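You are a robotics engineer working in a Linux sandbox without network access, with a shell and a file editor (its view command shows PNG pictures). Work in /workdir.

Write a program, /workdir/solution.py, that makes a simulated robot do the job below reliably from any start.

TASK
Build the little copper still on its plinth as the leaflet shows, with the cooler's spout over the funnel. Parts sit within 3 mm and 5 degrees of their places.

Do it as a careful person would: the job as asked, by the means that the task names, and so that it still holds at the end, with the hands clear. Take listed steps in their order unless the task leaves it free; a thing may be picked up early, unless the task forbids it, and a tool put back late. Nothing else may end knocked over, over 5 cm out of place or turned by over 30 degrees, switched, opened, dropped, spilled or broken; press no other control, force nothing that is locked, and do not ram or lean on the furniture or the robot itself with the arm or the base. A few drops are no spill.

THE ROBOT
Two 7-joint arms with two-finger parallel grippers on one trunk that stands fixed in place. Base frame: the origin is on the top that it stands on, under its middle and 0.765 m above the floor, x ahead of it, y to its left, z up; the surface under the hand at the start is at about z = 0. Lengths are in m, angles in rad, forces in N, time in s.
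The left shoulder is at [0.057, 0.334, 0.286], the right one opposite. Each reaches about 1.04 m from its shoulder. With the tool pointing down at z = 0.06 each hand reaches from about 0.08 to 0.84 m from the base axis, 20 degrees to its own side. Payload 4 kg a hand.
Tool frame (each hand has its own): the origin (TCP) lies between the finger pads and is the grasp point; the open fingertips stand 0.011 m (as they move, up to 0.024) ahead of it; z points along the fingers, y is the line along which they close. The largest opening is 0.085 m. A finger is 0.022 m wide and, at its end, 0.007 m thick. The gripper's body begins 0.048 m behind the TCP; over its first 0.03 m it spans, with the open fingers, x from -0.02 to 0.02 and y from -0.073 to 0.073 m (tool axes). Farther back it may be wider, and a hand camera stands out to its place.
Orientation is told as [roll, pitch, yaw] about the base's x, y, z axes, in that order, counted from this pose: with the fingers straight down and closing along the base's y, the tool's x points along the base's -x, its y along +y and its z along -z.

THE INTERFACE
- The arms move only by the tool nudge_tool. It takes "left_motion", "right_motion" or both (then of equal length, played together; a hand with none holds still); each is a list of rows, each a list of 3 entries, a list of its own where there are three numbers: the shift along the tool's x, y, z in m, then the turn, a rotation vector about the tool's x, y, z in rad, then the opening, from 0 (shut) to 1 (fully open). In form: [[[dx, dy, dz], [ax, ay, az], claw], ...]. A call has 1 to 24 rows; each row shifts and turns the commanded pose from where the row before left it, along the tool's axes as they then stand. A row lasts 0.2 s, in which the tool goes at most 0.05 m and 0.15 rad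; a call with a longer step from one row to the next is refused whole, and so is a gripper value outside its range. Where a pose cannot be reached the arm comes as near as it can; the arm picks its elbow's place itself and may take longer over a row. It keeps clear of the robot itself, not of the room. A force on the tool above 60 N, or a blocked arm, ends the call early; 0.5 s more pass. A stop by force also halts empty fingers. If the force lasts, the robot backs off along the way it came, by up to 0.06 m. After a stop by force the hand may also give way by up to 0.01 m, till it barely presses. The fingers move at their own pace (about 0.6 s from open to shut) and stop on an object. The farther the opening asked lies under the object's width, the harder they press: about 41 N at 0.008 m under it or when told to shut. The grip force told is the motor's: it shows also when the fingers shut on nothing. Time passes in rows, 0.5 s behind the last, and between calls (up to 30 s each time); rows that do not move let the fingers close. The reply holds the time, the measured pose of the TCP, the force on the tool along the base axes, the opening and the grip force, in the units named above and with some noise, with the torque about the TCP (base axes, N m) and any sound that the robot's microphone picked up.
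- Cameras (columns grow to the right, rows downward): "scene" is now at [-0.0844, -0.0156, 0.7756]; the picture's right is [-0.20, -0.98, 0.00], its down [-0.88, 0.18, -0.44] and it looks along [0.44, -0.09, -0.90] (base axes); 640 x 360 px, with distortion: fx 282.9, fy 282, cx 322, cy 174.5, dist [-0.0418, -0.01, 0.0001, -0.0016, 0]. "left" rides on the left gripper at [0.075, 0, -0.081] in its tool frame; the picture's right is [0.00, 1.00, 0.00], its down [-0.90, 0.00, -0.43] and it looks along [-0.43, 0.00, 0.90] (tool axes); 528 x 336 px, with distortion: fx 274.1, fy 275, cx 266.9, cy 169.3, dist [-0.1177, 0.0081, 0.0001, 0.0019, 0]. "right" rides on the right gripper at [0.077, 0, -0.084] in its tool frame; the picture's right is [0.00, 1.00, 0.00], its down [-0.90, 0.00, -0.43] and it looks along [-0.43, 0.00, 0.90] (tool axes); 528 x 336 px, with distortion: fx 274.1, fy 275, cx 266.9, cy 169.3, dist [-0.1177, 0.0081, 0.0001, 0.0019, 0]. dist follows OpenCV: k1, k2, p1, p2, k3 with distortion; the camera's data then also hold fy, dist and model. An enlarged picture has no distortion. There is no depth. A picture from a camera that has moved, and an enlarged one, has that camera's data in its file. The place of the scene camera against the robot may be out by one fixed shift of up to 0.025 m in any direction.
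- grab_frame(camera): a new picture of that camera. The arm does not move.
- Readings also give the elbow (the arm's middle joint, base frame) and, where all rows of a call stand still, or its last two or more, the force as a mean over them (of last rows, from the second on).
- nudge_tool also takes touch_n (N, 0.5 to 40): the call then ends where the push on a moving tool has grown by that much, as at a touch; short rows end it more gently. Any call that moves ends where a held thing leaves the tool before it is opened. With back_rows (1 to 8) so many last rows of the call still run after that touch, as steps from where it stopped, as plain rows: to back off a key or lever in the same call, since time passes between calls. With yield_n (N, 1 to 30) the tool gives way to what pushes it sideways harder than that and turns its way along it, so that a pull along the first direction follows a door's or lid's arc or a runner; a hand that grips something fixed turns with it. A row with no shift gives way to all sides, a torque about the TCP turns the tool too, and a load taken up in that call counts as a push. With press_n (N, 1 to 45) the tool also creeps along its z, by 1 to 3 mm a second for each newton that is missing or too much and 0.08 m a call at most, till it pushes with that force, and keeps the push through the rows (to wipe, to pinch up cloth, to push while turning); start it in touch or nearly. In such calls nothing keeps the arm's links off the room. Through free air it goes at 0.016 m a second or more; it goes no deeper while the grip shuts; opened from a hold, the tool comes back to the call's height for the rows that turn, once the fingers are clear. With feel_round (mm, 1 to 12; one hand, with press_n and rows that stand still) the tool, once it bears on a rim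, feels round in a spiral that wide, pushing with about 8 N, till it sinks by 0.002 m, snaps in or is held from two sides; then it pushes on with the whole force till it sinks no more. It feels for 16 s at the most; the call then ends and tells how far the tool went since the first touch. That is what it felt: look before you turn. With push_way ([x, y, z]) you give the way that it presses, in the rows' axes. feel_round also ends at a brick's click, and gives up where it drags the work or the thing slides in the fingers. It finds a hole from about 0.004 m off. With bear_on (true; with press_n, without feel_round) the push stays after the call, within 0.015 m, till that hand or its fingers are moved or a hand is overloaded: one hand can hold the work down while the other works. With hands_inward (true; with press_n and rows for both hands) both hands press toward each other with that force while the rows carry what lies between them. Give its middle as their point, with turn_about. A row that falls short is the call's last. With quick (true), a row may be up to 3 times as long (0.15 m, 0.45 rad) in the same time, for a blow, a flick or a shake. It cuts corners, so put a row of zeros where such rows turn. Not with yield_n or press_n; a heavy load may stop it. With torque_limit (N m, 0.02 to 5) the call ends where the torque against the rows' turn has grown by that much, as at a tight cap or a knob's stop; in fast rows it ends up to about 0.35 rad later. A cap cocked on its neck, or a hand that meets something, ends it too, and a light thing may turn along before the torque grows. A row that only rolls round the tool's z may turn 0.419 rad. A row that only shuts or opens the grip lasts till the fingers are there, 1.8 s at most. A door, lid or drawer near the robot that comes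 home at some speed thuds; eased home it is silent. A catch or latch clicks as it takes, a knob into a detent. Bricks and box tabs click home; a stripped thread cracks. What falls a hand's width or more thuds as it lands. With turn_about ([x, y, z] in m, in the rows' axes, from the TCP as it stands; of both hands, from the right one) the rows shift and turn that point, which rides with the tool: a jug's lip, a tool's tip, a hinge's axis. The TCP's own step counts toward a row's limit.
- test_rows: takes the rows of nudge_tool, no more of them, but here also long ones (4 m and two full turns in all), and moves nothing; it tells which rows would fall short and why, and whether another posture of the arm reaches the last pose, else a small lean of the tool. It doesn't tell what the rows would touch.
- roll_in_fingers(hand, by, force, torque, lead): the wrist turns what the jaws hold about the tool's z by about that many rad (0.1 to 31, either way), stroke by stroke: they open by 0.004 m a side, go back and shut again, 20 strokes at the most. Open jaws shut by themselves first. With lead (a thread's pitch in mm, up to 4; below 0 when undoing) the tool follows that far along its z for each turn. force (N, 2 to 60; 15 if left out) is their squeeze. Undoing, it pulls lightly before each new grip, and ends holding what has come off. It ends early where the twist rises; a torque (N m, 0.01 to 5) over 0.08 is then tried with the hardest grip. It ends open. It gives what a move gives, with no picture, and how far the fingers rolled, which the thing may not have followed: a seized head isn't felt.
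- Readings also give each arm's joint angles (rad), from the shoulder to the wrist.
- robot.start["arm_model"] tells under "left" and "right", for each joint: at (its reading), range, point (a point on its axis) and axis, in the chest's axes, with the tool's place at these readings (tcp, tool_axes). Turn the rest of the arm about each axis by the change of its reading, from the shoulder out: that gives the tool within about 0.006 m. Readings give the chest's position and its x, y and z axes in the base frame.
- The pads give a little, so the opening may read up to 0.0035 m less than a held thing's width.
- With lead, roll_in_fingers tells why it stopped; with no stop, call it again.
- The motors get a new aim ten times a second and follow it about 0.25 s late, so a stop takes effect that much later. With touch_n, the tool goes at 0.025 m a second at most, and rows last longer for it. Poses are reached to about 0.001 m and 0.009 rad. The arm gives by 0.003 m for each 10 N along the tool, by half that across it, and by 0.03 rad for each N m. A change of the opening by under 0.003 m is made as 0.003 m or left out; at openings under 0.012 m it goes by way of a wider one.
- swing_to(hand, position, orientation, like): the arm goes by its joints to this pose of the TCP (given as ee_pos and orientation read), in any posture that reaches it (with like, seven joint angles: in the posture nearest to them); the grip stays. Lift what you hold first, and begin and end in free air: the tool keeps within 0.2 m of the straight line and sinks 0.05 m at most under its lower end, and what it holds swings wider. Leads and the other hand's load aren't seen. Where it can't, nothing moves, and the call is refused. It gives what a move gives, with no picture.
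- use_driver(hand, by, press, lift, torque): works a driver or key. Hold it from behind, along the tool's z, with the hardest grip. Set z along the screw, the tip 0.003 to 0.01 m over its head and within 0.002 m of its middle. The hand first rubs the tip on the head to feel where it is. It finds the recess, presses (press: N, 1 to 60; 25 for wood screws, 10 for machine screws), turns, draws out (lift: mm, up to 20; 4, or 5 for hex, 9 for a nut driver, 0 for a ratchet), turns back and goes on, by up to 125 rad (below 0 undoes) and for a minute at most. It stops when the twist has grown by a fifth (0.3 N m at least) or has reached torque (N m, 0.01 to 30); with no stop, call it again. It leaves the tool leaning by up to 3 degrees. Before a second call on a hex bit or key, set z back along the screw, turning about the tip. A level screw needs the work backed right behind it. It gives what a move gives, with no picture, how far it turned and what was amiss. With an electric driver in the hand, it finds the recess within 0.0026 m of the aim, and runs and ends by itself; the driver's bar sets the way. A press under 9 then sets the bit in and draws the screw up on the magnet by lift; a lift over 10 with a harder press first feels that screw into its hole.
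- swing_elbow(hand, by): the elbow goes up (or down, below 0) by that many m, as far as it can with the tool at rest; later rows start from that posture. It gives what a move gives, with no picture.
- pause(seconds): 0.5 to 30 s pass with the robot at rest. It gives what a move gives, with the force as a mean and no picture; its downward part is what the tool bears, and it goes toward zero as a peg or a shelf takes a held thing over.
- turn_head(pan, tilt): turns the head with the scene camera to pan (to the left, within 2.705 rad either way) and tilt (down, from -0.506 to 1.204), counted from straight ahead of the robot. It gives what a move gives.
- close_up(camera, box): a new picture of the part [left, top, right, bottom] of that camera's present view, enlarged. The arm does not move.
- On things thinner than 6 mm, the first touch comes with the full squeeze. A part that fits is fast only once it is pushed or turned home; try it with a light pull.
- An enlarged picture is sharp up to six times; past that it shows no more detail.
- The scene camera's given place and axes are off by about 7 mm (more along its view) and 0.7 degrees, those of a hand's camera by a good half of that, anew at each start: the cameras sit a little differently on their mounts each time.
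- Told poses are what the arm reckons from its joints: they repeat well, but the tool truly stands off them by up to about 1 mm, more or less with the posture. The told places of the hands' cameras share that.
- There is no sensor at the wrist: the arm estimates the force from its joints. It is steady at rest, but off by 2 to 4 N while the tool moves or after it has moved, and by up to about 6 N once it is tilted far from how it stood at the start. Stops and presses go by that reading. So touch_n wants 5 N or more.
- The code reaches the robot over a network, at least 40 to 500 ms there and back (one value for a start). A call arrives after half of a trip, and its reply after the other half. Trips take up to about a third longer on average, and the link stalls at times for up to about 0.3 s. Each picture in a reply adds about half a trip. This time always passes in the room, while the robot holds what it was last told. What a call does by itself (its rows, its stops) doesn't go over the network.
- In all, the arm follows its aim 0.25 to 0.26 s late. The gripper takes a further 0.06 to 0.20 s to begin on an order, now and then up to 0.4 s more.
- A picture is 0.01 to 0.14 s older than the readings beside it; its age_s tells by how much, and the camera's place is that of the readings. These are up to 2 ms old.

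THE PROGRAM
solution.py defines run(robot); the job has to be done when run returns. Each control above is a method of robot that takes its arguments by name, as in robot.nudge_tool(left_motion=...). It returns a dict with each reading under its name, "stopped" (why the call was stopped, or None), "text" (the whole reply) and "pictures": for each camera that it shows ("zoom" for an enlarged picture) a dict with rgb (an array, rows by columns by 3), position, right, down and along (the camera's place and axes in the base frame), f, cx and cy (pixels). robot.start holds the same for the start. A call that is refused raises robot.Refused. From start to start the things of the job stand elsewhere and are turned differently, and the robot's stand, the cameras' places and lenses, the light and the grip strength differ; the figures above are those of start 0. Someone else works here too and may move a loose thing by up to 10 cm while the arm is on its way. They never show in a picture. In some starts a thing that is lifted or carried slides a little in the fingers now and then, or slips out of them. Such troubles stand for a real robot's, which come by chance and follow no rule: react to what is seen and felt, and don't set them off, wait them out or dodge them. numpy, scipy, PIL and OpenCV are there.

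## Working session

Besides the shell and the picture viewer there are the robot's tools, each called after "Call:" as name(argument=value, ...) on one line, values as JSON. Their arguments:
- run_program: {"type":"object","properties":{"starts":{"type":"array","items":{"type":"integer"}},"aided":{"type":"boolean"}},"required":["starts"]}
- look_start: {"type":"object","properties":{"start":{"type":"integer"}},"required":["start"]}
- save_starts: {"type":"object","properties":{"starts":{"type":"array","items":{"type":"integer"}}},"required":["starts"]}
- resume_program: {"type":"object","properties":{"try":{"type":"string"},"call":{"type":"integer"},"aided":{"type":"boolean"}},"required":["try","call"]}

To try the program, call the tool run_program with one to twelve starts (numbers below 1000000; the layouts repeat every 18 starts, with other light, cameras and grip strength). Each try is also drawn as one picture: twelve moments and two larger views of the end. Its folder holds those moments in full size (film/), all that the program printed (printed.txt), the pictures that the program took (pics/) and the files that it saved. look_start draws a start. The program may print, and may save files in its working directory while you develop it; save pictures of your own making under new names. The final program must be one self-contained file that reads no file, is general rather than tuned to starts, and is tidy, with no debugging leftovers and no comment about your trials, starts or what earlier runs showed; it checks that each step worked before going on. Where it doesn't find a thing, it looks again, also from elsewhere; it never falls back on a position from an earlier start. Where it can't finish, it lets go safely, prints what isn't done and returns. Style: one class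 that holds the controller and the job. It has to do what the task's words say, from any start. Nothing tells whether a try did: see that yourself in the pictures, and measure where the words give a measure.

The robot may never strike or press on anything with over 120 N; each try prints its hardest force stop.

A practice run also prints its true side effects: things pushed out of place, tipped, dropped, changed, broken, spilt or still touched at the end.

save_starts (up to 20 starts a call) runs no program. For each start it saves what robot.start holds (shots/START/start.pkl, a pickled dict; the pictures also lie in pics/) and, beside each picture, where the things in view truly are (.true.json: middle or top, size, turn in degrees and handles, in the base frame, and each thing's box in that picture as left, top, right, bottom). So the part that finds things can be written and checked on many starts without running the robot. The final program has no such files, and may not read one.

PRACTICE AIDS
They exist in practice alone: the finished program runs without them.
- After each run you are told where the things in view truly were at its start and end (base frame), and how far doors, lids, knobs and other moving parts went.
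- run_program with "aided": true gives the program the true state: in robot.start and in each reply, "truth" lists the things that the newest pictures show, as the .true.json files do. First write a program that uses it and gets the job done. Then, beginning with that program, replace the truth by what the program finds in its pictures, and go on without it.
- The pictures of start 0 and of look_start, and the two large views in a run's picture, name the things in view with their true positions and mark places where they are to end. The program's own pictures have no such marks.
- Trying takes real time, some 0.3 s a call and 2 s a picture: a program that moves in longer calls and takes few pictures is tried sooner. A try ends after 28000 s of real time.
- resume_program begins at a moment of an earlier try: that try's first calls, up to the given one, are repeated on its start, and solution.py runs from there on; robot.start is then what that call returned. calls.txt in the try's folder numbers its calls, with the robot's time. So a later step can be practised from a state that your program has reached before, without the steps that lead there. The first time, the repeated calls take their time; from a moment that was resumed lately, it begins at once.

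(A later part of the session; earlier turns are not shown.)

```bash
cd /workdir && cat dev/p1_bodies.py dev/p2_fit.py
```

```text
# ------------------------------------------------------------------ bodies
# A body gives its signed distance from points, the edges that it shows to an
# eye (points with tangents), and points on its surface.

EDGE_STEP = 1.5 * MM
CREASE = 39 * DEG


def table_distance(table, low, cell, points):
    """Looks distances up in a grid, and extends it beyond its border."""
    at = (points - low) / cell
    inside = np.clip(at, 0, np.array(table.shape) - 1)
    near = table[tuple(np.moveaxis((inside + 0.5).astype(np.intp), -1, 0))]
    at -= inside
    beyond = np.einsum("...i,...i", at, at) * cell ** 2
    return np.where(beyond > 0, np.sqrt(near ** 2 + beyond), near)


def lathe(outline, at=(0, 0, 0), marks=()):
    """A turned body. The outline (radius, height) runs outward along the
    bottom, up the outside and back; marks are corners where the colour changes."""
    corner, at = np.array(outline, float) * MM, np.array(at, float) * MM
    side = np.roll(corner, -1, axis=0) - corner
    after = unit(np.c_[side[:, 1], -side[:, 0]])
    before = np.roll(after, 1, axis=0)
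    bend = np.arctan2(before[:, 0] * after[:, 1] - before[:, 1] * after[:, 0],
                      np.sum(before * after, axis=1))
    sharp = np.abs(bend) > CREASE
    sharp[list(marks)] = True

    counts = np.ceil(2 * np.pi * corner[:, 0] / EDGE_STEP).astype(int)
    ring = np.repeat(np.arange(len(corner)), counts)
    angle = np.concatenate([np.arange(n) * 2 * np.pi / max(n, 1) for n in counts])
    radial = np.c_[np.cos(angle), np.sin(angle), 0 * angle]
    circles = radial * corner[ring, :1] + UP * corner[ring, 1:]

    counts = np.round(np.linalg.norm(side, axis=1) / EDGE_STEP).astype(int) * (after[:, 0] > 0.05)
    wall = np.repeat(np.arange(len(corner)), counts)
    share = np.concatenate([(np.arange(n) + 0.5) / max(n, 1) for n in counts])
    flank = corner[wall] + side[wall] * share[:, None]

    cell, low = 0.25 * MM, np.array([0, corner[:, 1].min() - 0.04])
    size = np.ceil((corner.max(axis=0) + 0.04 - low) / cell).astype(int)
    solid = np.zeros(size, np.uint8)
    cv2.fillPoly(solid, [np.round((corner - low)[:, ::-1] / cell).astype(np.int32)], 1)
    table = cell * np.where(solid, 1 - ndimage.distance_transform_edt(solid),
                            ndimage.distance_transform_edt(1 - solid)).astype(np.float32)

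    def distance(points):
        p = points - at
        return table_distance(table, low, cell, np.stack([np.hypot(p[..., 0], p[..., 1]), p[..., 2]], -1))

    def edges(eye):
        eye = eye - at
        sight = np.c_[radial @ eye - corner[ring, 0], eye[2] - corner[ring, 1]]
        faces = [np.sum(sight * n[ring], axis=1) > 0 for n in (before, after)]
        shown = np.where(bend[ring] > 0, (faces[0] != faces[1]) | (sharp[ring] & faces[0]),
                         sharp[ring] & faces[0] & faces[1])
        points, tangents = [circles[shown]], [np.cross(UP, radial[shown])]
        n = after[wall]
        graze = (n[:, 0] * flank[:, 0] - n[:, 1] * (eye[2] - flank[:, 1])) / (n[:, 0] * np.hypot(*eye[:2]) + 1e-9)
        shown = np.abs(graze) < 1
        for sign in (-1, 1):
            a = np.arctan2(eye[1], eye[0]) + sign * np.arccos(graze[shown])
            out = np.c_[np.cos(a), np.sin(a), 0 * a]
            points.append(out * flank[shown, :1] + UP * flank[shown, 1:])
            tangents.append(UP * n[shown, :1] - out * n[shown, 1:])
        return np.vstack(points) + at, np.vstack(tangents)

    line = np.vstack([corner, resampled(corner, 5 * MM)])
    skin = [[r * np.cos(a), r * np.sin(a), z] for r, z in line
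            for a in np.linspace(0, 2 * np.pi, 4 * int(1 + r / (3.5 * MM)), endpoint=False)]
    return Record(distance=distance, edges=edges, skin=np.array(skin) + at)


def bezier(*controls):
    """Points on the Bezier curve of these control points."""
    points, share = np.array(controls, float)[:, None], np.linspace(0, 1, 33)[:, None]
    while len(points) > 1:
        points = points[:-1] * (1 - share) + points[1:] * share
    return points[0]


def tube(course, radius):
    """A round tube along a polyline."""
    centre, radius = resampled(np.array(course, float) * MM, EDGE_STEP), radius * MM
    along = unit(np.gradient(centre, axis=0))

    cell, low = 1.0 * MM, centre.min(axis=0) - 0.018
    size = np.ceil((centre.max(axis=0) + 0.018 - low) / cell).astype(int)
    grid = low + cell * np.moveaxis(np.indices(size), 0, -1)
    table = np.array([cKDTree(centre).query(sheet)[0] - radius + 0.3 * cell for sheet in grid], np.float32)

    def edges(eye):
        sight = unit(eye - centre)
        shown = np.abs(np.sum(sight * along, axis=1)) < 0.9
        across = radius * unit(np.cross(along, sight))[shown]
        return np.vstack([centre[shown] + across, centre[shown] - across]), np.vstack([along[shown]] * 2)

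    a = unit(np.cross(along, [0.1, 1.0, 0.1]))
    b = np.cross(along, a)
    skin = np.vstack([(centre + radius * way)[::4] for way in (a, -a, b, -b)])
    return Record(distance=lambda points: table_distance(table, low, cell, points), edges=edges, skin=skin)


def block(low, high, step=4, shows_edges=True):
    """A box; it shows the edges of its top, and its skin has this spacing."""
    low, high = np.array(low, float) * MM, np.array(high, float) * MM
    (x0, y0, _), (x1, y1, z) = low, high
    corner = np.array([[x0, y0, z], [x1, y0, z], [x1, y1, z], [x0, y1, z], [x0, y0, z]])
    sides = [resampled(corner[i:i + 2], step * MM)[1:-1] for i in range(4)] if shows_edges else [np.zeros((0, 3))]
    points = np.vstack(sides)
    tangents = np.vstack([np.zeros_like(s) + unit(corner[i + 1] - corner[i]) for i, s in enumerate(sides)])

    def distance(p):
        out = np.maximum(low - p, p - high)
        far = np.maximum(out, 0)
        return np.sqrt(np.einsum("...i,...i", far, far)) + np.minimum(out.max(axis=-1), 0)

    ticks = [np.linspace(a, b, 2 + int((b - a) / (step * MM))) for a, b in zip(low, high)]
    grid = np.stack(np.meshgrid(*ticks), -1).reshape(-1, 3)
    return Record(distance=distance, edges=lambda eye: (points, tangents), skin=grid[distance(grid) > -1e-6])


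def placed(body, pose):
    """A body put at a pose in its thing's frame."""
    def edges(eye):
        points, tangents = body.edges(to_local(pose, eye))
        return to_world(pose, points), tangents @ pose[:3, :3].T

    return Record(distance=lambda points: body.distance(to_local(pose, points)), edges=edges, skin=to_world(pose, body.skin))


def shape_of(*bodies, **traits):
    """Bodies joined into the shape of one thing."""
    skin = np.vstack([b.skin for b in bodies])
    low, high = skin.min(axis=0), skin.max(axis=0)
    centre = (low + high) / 2
    traits = {"round": len(bodies) == 1, "templates": {}, "grips": [], "grip_frames": [np.eye(4)] * 2, "slack": 3.5 * MM, "telltale": None, **traits}
    return Record(bodies=bodies, skin=skin, low=low, high=high, centre=centre,
                  reach=np.linalg.norm(skin - centre, axis=1).max(), **traits)


def posed(shape, axes, centre):
    """The pose that gives a shape these axes and this centre."""
    return np.vstack([np.c_[axes, centre - axes @ shape.centre], [0, 0, 0, 1]])


def distance_to(shape, points):
    return np.min([body.distance(points) for body in shape.bodies], axis=0)


def hidden_by(shape, pose, points, eye, step, depth):
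    """Which points the shape hides from the eye, by more than this depth."""
    points, eye = to_local(pose, points), to_local(pose, eye)
    sight = unit(eye - points) + 1e-9
    walls = (shape.low + depth - points) / sight, (shape.high - depth - points) / sight
    first = np.maximum(np.minimum(*walls).max(axis=1), step)
    last = np.minimum(np.maximum(*walls).min(axis=1), np.linalg.norm(eye - points, axis=1))
    near = np.flatnonzero(last > first)
    hidden = np.zeros(len(points), bool)
    if len(near):
        count = int((last - first)[near].max() / step) + 2
        way = np.linspace(first[near], last[near], count, axis=1)
        probes = points[near, None] + way[..., None] * sight[near, None]
        hidden[near] = distance_to(shape, probes).min(axis=1) < -depth
    return hidden


def visible_edges(shape, eye):
    """The edge points and tangents that an eye in the shape's frame sees."""
    points, tangents = (np.vstack(x) for x in zip(*[body.edges(eye) for body in shape.bodies]))
    shown = ~hidden_by(shape, np.eye(4), points, eye, 1.0 * MM, 0.2 * MM)
    return points[shown], tangents[shown]


# ------------------------------------------------------------ model fitting
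# A view is a picture with its camera's pose (x right, y down, z along), the
# products of its colour gradients, and the things that may hide others in it.

EDGE_CONTRAST = 0.012
POINTS_ALIKE = 8
MAX_ZOOM = 2.2
FLOORS = (0, 8 * MM, 22 * MM)  # the table, a tray's mat, the plinth
MOUNT_SPREAD = [4 * MM, 4 * MM, 8 * MM, 0.007, 0.007, 0.007]
ARM_SPREAD, ARM_OFFSET = [0.4 * MM] * 3 + [0.001] * 3, [0.7 * MM] * 3  # from view to view, and common to an arm's views


def camera_pose(picture):
    axes = Rotation.from_matrix(np.array([picture["right"], picture["down"], picture["along"]]).T)
    return pose_of(picture["position"], axes.as_rotvec())


def zoom_box(lens, camera, points):
    """The box of a camera's picture that holds these points, in the picture's own proportions."""
    size = np.array(lens["rgb"].shape[1::-1])
    local = to_local(camera, points)
    flat = np.clip(local[:, :2] / np.maximum(local[:, 2:], 0.02), -1.2, 1.2)
    square = np.sum(flat ** 2, axis=1, keepdims=True)
    pixels = lens["f"] * flat * (1 + lens["dist"][0] * square + lens["dist"][1] * square ** 2) + [lens["cx"], lens["cy"]]
    low, high = np.clip(pixels.min(axis=0) - 12, 0, size), np.clip(pixels.max(axis=0) + 12, 0, size)
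    half = size / 2 * max(*((high - low) / size), 1 / MAX_ZOOM)
    middle = np.clip((low + high) / 2, half, size - half)
    return np.round(np.r_[middle - half, middle + half]).astype(int).tolist()


def view_of(picture, camera, **more):
    rgb = cv2.GaussianBlur(picture["rgb"].astype(np.float32), (0, 0), 0.7)
    gx, gy = (cv2.Scharr(rgb, cv2.CV_32F, *way) / 32 for way in ((1, 0), (0, 1)))
    light = cv2.GaussianBlur(rgb.mean(axis=2), (0, 0), 5) + 40
    tensor = np.dstack([(a * b).mean(axis=2) for a, b in ((gx, gx), (gx, gy), (gy, gy))]) / light[..., None] ** 2
    more = {"blockers": [], "response": None, **more}
    return Record(rgb=picture["rgb"], tensor=tensor, camera=camera, f=picture["f"],
                  middle=np.array([picture["cx"], picture["cy"]]), size=np.array(rgb.shape[1::-1]), **more)


def project(view, points):
    """Pixels and depths of points in a view."""
    p = to_local(view.camera, points)
    depth = np.maximum(p[..., 2], 1e-3)
    return view.f * p[..., :2] / depth[..., None] + view.middle, depth


def in_frame(view, pixels, border=3):
    return np.all((pixels > border) & (pixels < view.size - 1 - border), axis=-1)


def expected_edges(view, shape, pose, others=()):
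    """The shape's edge points that the view should show, with their tangents."""
    eye = view.camera[:3, 3]
    pixel, depth = project(view, to_world(pose, shape.centre))
    if depth < 0.03 or not in_frame(view, pixel, -view.f * shape.reach / depth):
        return np.zeros((0, 3)), np.zeros((0, 3))
    points, tangents = visible_edges(shape, to_local(pose, eye))
    points, tangents = to_world(pose, points), tangents @ pose[:3, :3].T
    shown = in_frame(view, project(view, points)[0])
    sight = to_world(pose, shape.centre) - eye
    for other, where, depth in [*view.blockers, *((s, p, 0.4 * MM) for s, p in others)]:
        offset = to_world(where, other.centre) - eye
        offset -= sight * min(offset @ sight / (sight @ sight), 1)
        if offset @ offset < (shape.reach + other.reach) ** 2:
            shown[shown] = ~hidden_by(other, where, points[shown], eye, 2.5 * MM, depth)
    return points[shown], tangents[shown]


def edge_evidence(view, points, tangents, reach):
    """Searches the picture across each expected edge, this far either way.

    Gives the offsets (m) and strengths (0 to 1) of the edges met, how a shift
    of the point moves it across its edge, and the size of a pixel there."""
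    pixels, depth = project(view, points)
    along = unit(project(view, points + 1e-4 * tangents)[0] - pixels)
    across = np.c_[-along[:, 1], along[:, 0]]
    scale = depth / view.f
    half = int(reach / np.median(scale)) + 4
    ticks = np.arange(-half, half + 1)
    where = (pixels[:, None] + ticks[:, None] * across[:, None]).astype(np.float32)
    xx, xy, yy = np.moveaxis(cv2.remap(view.tensor, where, None, cv2.INTER_CUBIC), -1, 0)
    nx, ny = across[:, :1], across[:, 1:]
    square = np.maximum(xx * nx * nx + 2 * xy * nx * ny + yy * ny * ny, 0)
    slope = np.sqrt(square)
    left, right = np.roll(slope, 1, axis=1), np.roll(slope, -1, axis=1)
    peak = (slope > left) & (slope >= right) & (square > 0.8 * (xx + yy))
    peak[:, [0, -1]] = False
    sharp = slope - ndimage.grey_opening(slope, size=(1, 9))
    strength = peak * sharp ** 2 / (sharp ** 2 + EDGE_CONTRAST ** 2)
    offset = (ticks + peak * 0.5 * (right - left) / np.maximum(2 * slope - left - right, 1e-9)) * scale[:, None]
    best = np.argsort(-strength, axis=1)[:, :6]
    slant = -np.sum(across * (pixels - view.middle), axis=1) / view.f
    normal = np.c_[across, slant] @ view.camera[:3, :3].T
    return np.take_along_axis(offset, best, 1), np.take_along_axis(strength, best, 1), normal, scale


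def shares(points, eye):
    """Weights for edge points, small where an eye sees them crowded together."""
    seen = unit(points - eye) * np.linalg.norm(points[0] - eye)
    return 1 / cKDTree(seen).query_ball_point(seen, 1 * MM, return_length=True)


def gather_evidence(views, shape, pose, others, reach):
    """The edge evidence of all views, or None if they show too little of the shape."""
    found = []
    for view in views:
        points, tangents = expected_edges(view, shape, pose, others)
        if len(points) > 5:
            found.append((*edge_evidence(view, points, tangents, reach), shares(points, view.camera[:3, 3]), points))
    if not found:
        return None
    offset, strength, normal, scale, share, points = (np.concatenate(x) for x in zip(*found))
    pivot = to_world(pose, shape.centre)
    arm = np.cross(points - pivot, normal)
    if shape.telltale:  # its spin is read from that piece alone
        arm -= np.outer(arm @ pose[:3, 2], pose[:3, 2])
    return Record(offset=offset, strength=strength, scale=scale, share=share, pivot=pivot, lever=np.c_[normal, arm])


def nearest_edges(evidence, moved, tolerance):
    """For each point, the offset and the weight of the edge that suits it best."""
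    spread = np.maximum(tolerance, 0.7 * evidence.scale)[:, None]
    weight = evidence.strength * np.exp(-0.5 * ((evidence.offset - moved[:, None]) / spread) ** 2)
    best = weight.argmax(axis=1)[:, None]
    return np.take_along_axis(evidence.offset, best, 1)[:, 0], weight.max(axis=1)


def search_twist(evidence, spread, reach):
    """The twist that lays most of the expected edges on real ones, by sampling."""
    rng = np.random.default_rng(0)
    use = rng.permutation(len(evidence.scale))[:500]
    ticks = np.linspace(-reach, reach, 81)
    gap = ticks[:, None] - evidence.offset[use, None]
    lever, rows = evidence.lever[use] * 40 / reach, np.arange(len(use)) * 81
    best = np.zeros((1, 6))
    for shrink in (1.0, 0.5, 0.25, 0.12):
        tolerance = np.maximum(0.2 * reach * shrink, 0.7 * evidence.scale[use])[:, None, None]
        field = (evidence.strength[use, None] * np.exp(-0.5 * (gap / tolerance) ** 2)).max(axis=2)
        field[:, [0, -1]] = 0
        tries = np.vstack([best, rng.choice(best, 800) + rng.normal(size=(800, 6)) * spread * shrink])
        cells = np.clip(tries @ lever.T + 40.5, 0, 80).astype(np.intp)
        best = tries[np.argsort(-field.ravel()[cells + rows].sum(axis=1))[:12]]
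    return best[0]


def fit_pose(views, shape, pose, shift, turn, others=(), rounds=2):
    """Fits a pose that is good to about this shift (m) and turn (rad) to the views.

    The result's support is the share of the expected edges that was found."""
    spread = np.r_[np.ones(3) * shift, np.ones(3) * turn]
    prior, done = np.diag(1 / spread ** 2), np.zeros(6)
    for step in range(rounds + 2):
        searching = step < rounds
        scope = spread * 0.4 ** step
        reach = max(searching * (2 * scope[:3].max() + scope[3:].max() * shape.reach), 1.2 * MM)
        evidence = gather_evidence(views, shape, pose, others, reach)
        if evidence is None:
            return Record(pose=pose, support=0.0, count=0, extent=0)
        twist = search_twist(evidence, scope, reach) if searching else np.zeros(6)
        for tolerance in (0.4 * MM, 0.3 * MM, 0.2 * MM, 0.2 * MM):
            offset, weight = nearest_edges(evidence, evidence.lever @ twist, tolerance)
            weighted = evidence.lever.T * weight / (POINTS_ALIKE * np.maximum(evidence.scale, 0.3 * MM) ** 2)
            information = weighted @ evidence.lever
            twist = np.linalg.solve(information + prior, weighted @ offset - prior @ done)
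        pose, done = twisted(pose, twist, evidence.pivot), done + twist
    weight = nearest_edges(evidence, evidence.lever @ twist, 0.3 * MM)[1]
    return Record(pose=pose, support=np.average(weight, weights=evidence.share), count=len(weight),
                  extent=evidence.share.sum(), covariance=np.linalg.inv(information + prior))


def fit_resting(views, shape, pose, shift, turn, others):
    """Fits a loose part. It is taken to rest on the floor that it is close to,
    and to stand upright if that suits the views as well."""
    def on_floor(pose, tilt):
        lowest = to_world(pose, shape.skin)[:, 2].min()
        floor = min(FLOORS, key=lambda z: abs(z - lowest))
        sink = (lowest - floor) * (abs(lowest - floor) < 3.5 * MM)
        sight = views[-1].camera[:3, 3] - to_world(pose, shape.centre)
        pose = shifted(pose, -sink * (sight / sight[2] if len(views) == 1 else UP))
        return fit_pose(views, shape, pose, [1.2 * MM, 1.2 * MM, 0.05 * MM if sink else 1.2 * MM], [tilt, tilt, 0.03], others)

    fit = on_floor(fit_pose(views, shape, pose, shift, turn, others).pose, 0.02)
    if angle_between(fit.pose[:3, 2], UP) > 35 * DEG:
        return fit
    top = np.r_[shape.centre[:2], 0.8 * shape.high[2]]
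    upright = on_floor(pose_of(to_world(fit.pose, top), UP * heading(fit.pose)) @ pose_of(-top), 0.001)
    return upright if upright.support > fit.support - (0.1 if angle_between(pose[:3, 2], UP) < 0.5 * DEG else 0.03) else fit


def fit_held(view, shape, pose):
    """Fits a held part's pose in the tool's frame. One picture says little about its distance, so that
    is mostly kept, unless the part has slid down in the fingers or clearly sits otherwise in them."""
    to_tool = np.linalg.inv(view.tool)
    blockers = [(other, to_tool @ where, depth) for other, where, depth in view.fingers]
    view = Record(**{**vars(view), "camera": to_tool @ view.camera, "blockers": blockers})
    centre, down = to_world(pose, shape.centre), to_tool[:3, :3] @ -UP * [1, 0, 1]
    sight, swing = unit(centre - view.camera[:3, 3]), 3.5 * MM / shape.reach

    def moved(fit):
        return to_world(fit.pose, shape.centre) - centre

    still = fit_pose([view], shape, pose, np.array([1.2, 0.6, 0.8]) * MM, [0.01, 0.025, 0.01])
    still.pose = shifted(still.pose, -sight * np.clip(0.7 * moved(still) @ sight, -MM, MM))
    slid = fit_pose([view], shape, shifted(pose, down * 3 * MM), np.maximum(5 * np.abs(down), [1.5, 0.6, 1.5]) * MM,
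                    [0.01, swing, 0.01], rounds=3)
    likely = moved(slid) @ down > -1 * MM and np.linalg.norm(np.cross(moved(slid), sight)) > 1 * MM
    other = fit_pose([view], shape, pose, np.array([4, 1, 6]) * MM, [0.05, 0.15, 0.06], rounds=3)
    return max((still, 0), (slid, 0.06 if likely else 0.2), (other, 0.22), key=lambda pair: pair[0].support - pair[1])[0]


def calibrate(views, shape, pose):
    """Finds how far each camera sits off its told mount, from the views of a shape
    that stands level on the table. Turns the views' cameras to suit, and gives
    the corrections and the shape's pose."""
    corrections = {view.hand: np.eye(4) for view in views}
    hands = list(corrections)
    prior = np.diag(np.r_[0.02, 0.02, 0.2 * MM, 0.001, 0.001, 0.1, (MOUNT_SPREAD + ARM_OFFSET) * len(hands)] ** -2.0)
    done = np.zeros(len(prior))
    for shift, turn, rounds in ((6 * MM, 0.02, 3), (2 * MM, 0.01, 1)):
        pivot, terms = to_world(pose, shape.centre), []
        for view in views:
            fit = fit_pose([view], shape, pose, shift, turn, rounds=rounds)
            if fit.support > 0.45 and fit.count > 300:
                axes, eye, first = view.camera[:3, :3], view.camera[:3, 3], 6 + 9 * hands.index(view.hand)
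                slope = np.eye(6, len(prior))
                slope[:, first:first + 9] = -np.block([[axes, np.cross(axes.T, pivot - eye).T, np.eye(3)], [0 * axes, axes, 0 * axes]])
                gap = np.r_[to_world(fit.pose, shape.centre) - pivot, turn_between(pose, fit.pose)]
                terms.append((slope, gap, np.linalg.inv(fit.covariance + np.diag(np.square(ARM_SPREAD)))))
        trust = np.ones(len(terms))
        for _ in range(6):
            step = np.linalg.solve(prior + sum(t * a.T @ w @ a for t, (a, b, w) in zip(trust, terms)),
                                   sum(t * a.T @ w @ b for t, (a, b, w) in zip(trust, terms)) - prior @ done)
            trust = [1 / (1 + (a @ step - b) @ w @ (a @ step - b) / 12) for a, b, w in terms]
        pose, done = twisted(pose, step[:6], pivot), done + step
        for hand, (*twist, offset) in zip(hands, step[6:].reshape(-1, 3, 3)):
            corrections[hand] = corrections[hand] @ pose_of(*twist)
            for view in views:
                if view.hand == hand:
                    view.camera = shifted(view.camera @ pose_of(*twist), offset)
    return corrections, pose, sum(trust)
```

```bash
cd /workdir && cat dev/p3_kit.py dev/p5_arm.py; sed -n 276,298p dev/p7_job.py
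```

```text
# ----------------------------------------------------------------- the kit
# A part's frame has its origin under its middle and z up, as it stands in the
# still. grips lists the cylinders (foot, top, radius) that the pads may hold,
# and slack is how far its height in the fingers may be off.

def turned_part(outline, grips, marks=()):
    return shape_of(lathe(outline, marks=marks), grips=grips)


def coil_shape():
    angle = np.linspace(0, 10 * np.pi, 81)
    helix = np.c_[22 * np.cos(angle), 22 * np.sin(angle), 3.3 + 8.8 * angle / (2 * np.pi)]
    link = [(22, 0, 46.7), (14.2, 9.5, 51.8), (0, 0, 51)]
    socket = lathe([(0, 50), (3.8, 50), (9.6, 59.5), (9.6, 74), (7.5, 74), (5.7, 71), (5.7, 60), (0, 60)])
    return shape_of(socket, tube([*helix, *link[1:]], 2.6), grips=[(60, 74, 9.6), (8, 44, 24.6)],
                    telltale=shape_of(tube(link, 2.4)))


def tub_shape():
    body = lathe([(0, 0), (20, 0), (21.5, 2), (21.5, 7), (29, 7), (29, 67), (26.5, 67), (26.2, 65.5), (26.2, 11), (0, 11)])
    spout = tube(bezier((0, -29, 21.5), (0, -46, 18), (0, -62, 17), (0, -58, 2)), 2.6)
    return shape_of(body, spout, grips=[(30, 67, 29)], telltale=shape_of(spout))


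def pipe_shape():
    low_end = lathe([(0, 0), (3.8, 0), (5, 2), (5, 11), (8.5, 11), (8.5, 18), (6, 18), (6, 22), (0, 22)], at=(70, 0, 0))
    high_end = lathe([(0, 52), (3.8, 52), (5, 54), (5, 63), (8.5, 63), (8.5, 68.5), (8.1, 68.5), (8.1, 83), (5.1, 83),
                      (3.6, 80.5), (3.6, 69), (0, 69)], at=(-70, 0, 0))
    bow = tube(bezier((70, 0, 16), (68.3, 0, 60.5), (-8.3, 0, 92), (-62, 0, 72.5)), 6)
    frames = [pose_of((x * MM, 0, z * MM), (0, slope * DEG, 0)) for x, z, slope in ((-8, 76.3, 99), (62.6, 38.5, -32))]
    return shape_of(low_end, high_end, bow, grips=[(-11, 11, 5.7), (-7, 7, 5.7)], grip_frames=frames, slack=6 * MM)


def plinth_shape(outlined):
    rings = [lathe([(r, 0), (r + 4.5, 0), (r + 4.5, 4), (r + 3.45, 6.3), (r + 0.9, 6.3), (r, 4.5)], at=(x, y, 22))
             for r, x, y in ((20.5, -65, 21), (18.5, 75, 21), (18.5, 75, -37))]
    return shape_of(*rings, block((-130, -70, 0), (130, 70, 22), 1.5 if outlined else 10, shows_edges=outlined))


def tray_shape(*bushes):
    """A tray with its mat and its bushes (x, y, bore, radius, height)."""
    return shape_of(block((-140, -110, -20), (140, 110, 7.9), 6), block((-132, -102, 0), (132, 102, 8), 6),
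                    *[lathe([(bore, 0), (radius, 0), (radius, height), (bore + 1.5, height), (bore, height - 2)], at=(x, y, 8))
                      for x, y, bore, radius, height in bushes])


SHAPES = {
    "lamp": turned_part([(0, 0), (18.5, 0), (20, 2), (20, 18), (16, 22), (9, 22), (7.5, 19.7), (7.5, 11.5), (0, 11.5)],
                        [(7, 18, 20)]),
    "flask": turned_part([(0, 0), (16.5, 0), (18, 2), (18, 30), (9.5, 37.5), (9.5, 50), (7.5, 50), (5.5, 47), (5.5, 37.5),
                          (0, 37.5)], [(12, 30, 18), (38, 50, 9.5)]),
    "wick": turned_part([(0, 0), (5.5, 0), (7, 2), (7, 10), (12, 10), (12, 19), (3, 21), (3, 28), (2, 29), (0, 29)],
                        [(10, 19, 12)]),
    "funnel": turned_part([(0, 0), (4, 0), (5, 2), (5, 12), (9, 12), (16, 20), (16, 29), (14.4, 29), (14.4, 23), (12.5, 20),
                           (0, 14)], [(20, 29, 16), (2, 12, 5)]),
    "stove": turned_part([(26.5, 0), (29, 0), (29, 53), (26.5, 53), (25.5, 51.5), (25.5, 1.5)], [(20, 53, 29)]),
    "pedestal": turned_part([(0, 0), (16.5, 0), (18, 2), (18, 12), (11, 17), (11, 60), (26, 68), (26, 73), (26, 80), (23, 80),
                             (22, 78.5), (22, 72.5), (0, 72.5)], [(68, 80, 26), (20, 58, 11)], marks=[7]),
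    "boiler": turned_part([(0, 0), (23.5, 0), (25, 2), (25, 7), (33, 7), (41.5, 17), (45, 27), (45.6, 30), (45, 33), (42, 44),
                           (36.5, 50), (29, 57.5), (23, 57.5), (23, 73), (21.6, 75), (19.7, 75), (19.7, 55), (30, 45),
                           (0, 45)], [(58, 73, 23), (0.5, 7, 25)]),
    "tub": tub_shape(),
    "seal": turned_part([(24.5, 0), (28, 0), (28, 9), (24.5, 9), (23.5, 7.5), (23.5, 1.5)], [(0, 9, 28)]),
    "coil": coil_shape(),
    "column": turned_part([(24.5, 0), (27, 0), (27, 46), (24.5, 46), (23.5, 44.5), (23.5, 1.5)], [(16, 46, 27)]),
    "basket": turned_part([(0, 0), (21, 0), (22.5, 2.3), (22.5, 24.8), (21, 24.8), (21, 24.4), (6, 24.4), (6, 49), (4, 51),
                           (0, 51)], [(36, 49, 6), (3, 24, 22.5)]),
    "head": turned_part([(19.3, 0), (21.7, 0), (23, 2), (23, 7), (26, 7), (29, 12), (29, 21), (28.5, 25), (23, 33.5),
                         (14.5, 40.5), (9.6, 46), (9.6, 59), (7.7, 59), (5.7, 56), (5.7, 45), (25, 24), (19.3, 7)],
                        [(46, 59, 9.6), (12, 22, 29)], marks=[10]),
    "pipe": pipe_shape(),
    "thermometer": turned_part([(0, 0), (2, 0), (3, 2), (3, 13), (12, 13), (13, 14), (13, 23), (0, 23)], [(14, 23, 13), (2, 13, 3)]),
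    "plinth": plinth_shape(outlined=False),
    "boiler tray": tray_shape((-110, -4, 7.5, 12, 10), (-35, -2, 3.5, 8, 13)),
    "cooler tray": tray_shape((-110, 6, 5.5, 10, 12), (115, 70, 5.5, 10, 63), (115, -70, 5.5, 10, 11)),
    "leaflet": shape_of(placed(block((0, -210, -4), (302, 210, 0), 10), pose_of((0, 0, 4.5 * MM), (0, -60 * DEG, 0))),
                        block((5, -210, 0), (190, 210, 4), 30, shows_edges=False)),
}
COLOURS = {
    "lamp": (140, 97, 58), "flask": (90, 90, 138), "wick": (180, 168, 166), "funnel": (192, 170, 158),
    "stove": (62, 52, 50), "pedestal": (126, 79, 55), "boiler": (152, 71, 43), "tub": (125, 46, 26),
    "seal": (190, 180, 173), "coil": (113, 94, 83), "column": (88, 45, 33), "basket": (118, 100, 133),
    "head": (139, 67, 46), "pipe": (144, 86, 51), "thermometer": (172, 162, 160),
}
OUTLINED_PLINTH = plinth_shape(outlined=True)
PLINTH_REGION = np.array([0.15, -0.25]), np.array([0.45, 0.25])
REVERSIBLE = ("stove", "seal", "column")
FLAT_ENDED = ("lamp", "flask", "tub", *REVERSIBLE)
RESTING_TILTS = {  # degrees at which a part can be left on the table; from some it then sinks onto its side or face
    **dict.fromkeys(COLOURS, (0, 90, 180)), "wick": (0, 58, 90, 135), "funnel": (59, 90, 110), "pedestal": (0, 83, 180),
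    "boiler": (0, 123), "seal": (0, 45), "basket": (0, 90, 124), "head": (0, 119, 180), "pipe": (90, -90),
    "thermometer": (52, 90, 102),
}
PIPE_STAND = pose_of((115 * MM, 0, 8 * MM), UP * -90 * DEG)  # in the bushes of the cooler tray
FURNITURE = {  # where to look for its centre
    "boiler tray": ((0.2, 0.08), (0.42, 0.46)),
    "cooler tray": ((0.2, -0.46), (0.42, -0.08)),
    "leaflet": ((0.46, -0.22), (0.7, 0.22)),
}

# The parts in the leaflet's order: how far each slides in, then the things that
# take it, each with a point of its own and the point of the part that meets it.
FOOT = (0, 0, 0)
SEATS = {
    "lamp": (7, ("plinth", (-65, 21, 22), FOOT)),
    "flask": (7, ("plinth", (75, -37, 22), FOOT)),
    "wick": (10, ("lamp", (0, 0, 22), (0, 0, 10))),
    "funnel": (12, ("flask", (0, 0, 50), (0, 0, 12))),
    "stove": (41, ("plinth", (-65, 21, 22), FOOT)),
    "pedestal": (7, ("plinth", (75, 21, 22), FOOT)),
    "boiler": (7, ("stove", (0, 0, 53), (0, 0, 7))),
    "tub": (7, ("pedestal", (0, 0, 80), (0, 0, 7))),
    "seal": (18, ("boiler", (0, 0, 57.5), FOOT)),
    "coil": (57, ("tub", (0, 0, 11), FOOT)),
    "column": (9, ("boiler", (0, 0, 66.5), FOOT)),
    "basket": (38, ("column", (0, 0, 8.5), FOOT)),
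    "head": (7, ("column", (0, 0, 46), (0, 0, 7))),
    "pipe": (11, ("head", (0, 0, 59), (-70, 0, 63)), ("coil", (0, 0, 74), (70, 0, 11))),
    "thermometer": (13, ("pipe", (-70, 0, 83), (0, 0, 13))),
}

# ---------------------------------------------------------- arms and hands

HANDS = ("left", "right")
SIDE = {"left": 1.0, "right": -1.0}
SHOULDER = np.array([0.06, 0.33, 0.286])
UPPER_ARM, FOREARM, WRIST_TO_TCP = 0.421, 0.314, 0.3095
SWIVEL = 30 * DEG
FINGERS_DOWN = np.diag([-1.0, 1.0, -1.0])
MAX_OPENING = 0.085
ROW_SHIFT, ROW_TURN, CALL_ROWS = 0.04, 0.135, 24


def tool_pose(position, roll=0.0, pitch=0.0, yaw=0.0):
    pose = pose_of(position)
    pose[:3, :3] = Rotation.from_euler("xyz", [roll, pitch, yaw]).as_matrix() @ FINGERS_DOWN
    return pose


def for_hand(hand, poses):
    """Mirrors tool poses of the left hand to this hand, or back."""
    mirror = np.diag([1, SIDE[hand], 1, 1])
    return mirror @ poses @ mirror


def forearms(wrists, swivel):
    """For stacked places of the left wrist, with the elbow swung out this far: the
    forearm's axes (y through the elbow's hinge, z along), the elbow's angle and its height."""
    span, way = np.linalg.norm(wrists - SHOULDER, axis=1, keepdims=True), unit(wrists - SHOULDER)
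    ahead = np.clip((span ** 2 + UPPER_ARM ** 2 - FOREARM ** 2) / (2 * span * UPPER_ARM), -0.9999, 0.9999)
    over = unit(UP - way * way[:, 2:])
    upper = ahead * way + np.sqrt(1 - ahead ** 2) * (np.cos(swivel) * over + np.sin(swivel) * np.cross(over, way))
    along = unit(span * way - UPPER_ARM * upper)
    hinge = unit(np.cross(upper, along))
    return np.stack([np.cross(hinge, along), hinge, along], -1), angle_between(upper, along), SHOULDER[2] + UPPER_ARM * upper[:, 2]


def wrist_joints(hand, poses, swivel):
    """The last four joint angles and the elbow's height for stacked tool poses."""
    poses = for_hand(hand, poses)
    axes, q4, elbow = forearms(poses[:, :3, 3] - WRIST_TO_TCP * poses[:, :3, 2], swivel)
    turn = np.moveaxis(np.swapaxes(axes, 1, 2) @ poses[:, :3, :3], 0, -1)
    return q4, np.arctan2(turn[1, 2], turn[0, 2]), np.arccos(np.clip(turn[2, 2], -1, 1)), np.arctan2(-turn[2, 1], turn[2, 0]), elbow


def joint_room(hand, poses):
    """How far (rad) stacked tool poses keep from joint limits, from stretched joints and from a low elbow."""
    q4, q5, q6, q7, elbow = np.stack([wrist_joints(hand, poses, swivel) for swivel in (0, SWIVEL)], axis=1)
    q7 = np.unwrap(q7, axis=0)
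    return np.min([4 * (2.5 - q4), q4 - 0.5, 2.6 - np.abs(q5), 2 * (q6 - 0.2), 1.95 - q6, 3.0 - np.abs(q7), 6 * (elbow - 0.35)], axis=(0, 1))


def tip_ahead(opening):
    """How far the fingertips stand ahead of the TCP; they swing on links."""
    return np.sqrt(0.057 ** 2 - (opening / 2 - 0.005) ** 2) - 0.0325


@cache
def hand_shape(opening):
    """The gripper with its camera and wrist in the tool's frame, and the room that each skin point needs."""
    y, tip = opening / 2 / MM, tip_ahead(opening) / MM
    knuckle = -62 - 25 * (y / 42.5) ** 1.3
    finger = [((-11, y, tip - 4), (11, y + 7, tip), 4), ((-11, y, tip - 38), (11, y + 7, tip - 4), 6),
              ((-7, y + 7, tip - 38), (7, y + 13.5, tip - 7), 8), ((-15, y, tip - 50), (15, y + 16, tip - 38), 11),
              ((-15, y + 8, tip - 62), (15, y + 34, tip - 44), 14), ((-14, 30, knuckle - 7), (14, max(66, y + 31), tip - 62), 20)]
    other = [((a[0], -b[1], a[2]), (b[0], -a[1], b[2]), step) for a, b, step in finger]
    body = [((-20, -41, -98), (20, 41, -48), 17), ((-55, -13, -118), (-32, 13, -82), 20),
            ((65, -15, -115), (99, 15, -86), 16), ((35, -54, -168), (80, 54, -140), 30)]
    blocks = [block(a, b, step, shows_edges=False) for a, b, step in finger + other + body]
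    wrist = [[0.042 * np.cos(a), 0.042 * np.sin(a), z] for z in np.arange(-0.1, -0.37, -0.025) for a in np.arange(10) * np.pi / 5]
    skin = np.vstack([b.skin for b in blocks] + [wrist])
    room = np.interp(skin[:, 2] / MM, [-150, tip - 45, tip - 15], [12 * MM, 5 * MM, 1.5 * MM])
    return Record(skin=skin, room=room, hull=ConvexHull(skin).vertices,
                  fingers=[shape_of(*blocks[:6]), shape_of(*blocks[6:12])])


def straight(start, end, step=ROW_SHIFT):
    """Poses on the straight way from one pose to another, without the first."""
    twist = twist_between(start, end)
    count = int(max(np.linalg.norm(twist[:3]) / step, np.linalg.norm(twist[3:]) / ROW_TURN)) + 1
    return np.array([twisted(start, twist * k / count) for k in range(1, count + 1)])


def sweep(hand, start, end):
    """Poses from start to end, a row apart, with the wrist going round the
    shoulder, its joints turning evenly and the tool's height changing evenly."""
    def between(pair):
        return np.linspace(*pair, 241)

    ends = for_hand(hand, np.array([start, end]))
    joints = between(np.transpose(wrist_joints("left", ends, SWIVEL / 2)[1:4]))
    turns = Rotation.from_euler("ZYZ", joints + [0, 0, np.pi]).as_matrix()
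    wrists = ends[:, :3, 3] - WRIST_TO_TCP * ends[:, :3, 2]
    flat = (wrists - SHOULDER) @ [1, 1j, 0]
    flat = between(np.abs(flat)) * np.exp(1j * between(np.angle(flat)))
    wrists, poses = np.c_[SHOULDER[0] + flat.real, SHOULDER[1] + flat.imag, between(wrists[:, 2])], between(ends)
    for _ in range(6):
        poses[:, :3, :3] = forearms(wrists, SWIVEL / 2)[0] @ turns
        poses[:, :3, 3] = wrists + WRIST_TO_TCP * poses[:, :3, 2]
        wrists[:, 2] += 0.5 * (between(ends[:, 2, 3]) - poses[:, 2, 3])
    steps = np.diff(poses, axis=0)
    rows = np.cumsum(np.maximum(np.linalg.norm(steps[:, :3, 3], axis=1) / ROW_SHIFT,
                                np.linalg.norm(steps[:, :3, :3], axis=(1, 2)) / (2 ** 0.5 * ROW_TURN)))
    marks = np.linspace(0, rows[-1], 2 + int(1.15 * rows[-1]))[1:-1]
    return [*for_hand(hand, poses[np.searchsorted(rows, marks)]), end]


def rows_along(start, path, claw):
    """The rows of nudge_tool that lead through a path of poses."""
    rows = []
    for pose in path:
        step = np.linalg.inv(start) @ pose
        rows.append([step[:3, 3].tolist(), Rotation.from_matrix(step[:3, :3]).as_rotvec().tolist(), claw])
        start = pose
    return rows

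        if self.next_part() in self.missing():
            self.find_at_seat(self.next_part())
        self.find_missing(views)

    def find_yaw(self, name):
        """Reads the spin of the tub from its spout, or of the coil from its link, from
        three sides; one look does if it shows clearly that the part sits as it should."""
        shape, first, seat, views = SHAPES[name], self.poses[name], seat_of(name, self.poses), []
        for side in (0, 120, 240):
            outward = unit((first @ spun(side * DEG))[:3, :2] @ shape.telltale.centre[:2])
            views.append(self.look_at(to_world(first, shape.centre), UP + 0.35 * outward, 0.2, self.outline(name)))
            fit = fit_pose(views, shape, self.poses[name], 2 * MM, 0.03, self.others(name))
            if fit.support < SEEN:
                raise RuntimeError(f"the {name} is not where it was")
            self.poses[name], margin = best_yaw(views, shape, fit.pose, self.others(name))
            if margin > 2.5 and alike(shape, self.poses[name], seat, 2.5 * MM, 2 * DEG):
                return

    def check_unmoved(self, views, names, occasion):
        """Raises if one of these things should show in the views but does not; once for each occasion."""
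        for name in names:
            fit = fit_pose(views, SHAPES[name], self.poses[name], 1.5 * MM, 0.02, self.others(name), rounds=1)
            if fit.count > 80 and fit.support < SEEN - 0.05 and (occasion, name) not in self.doubts:
```

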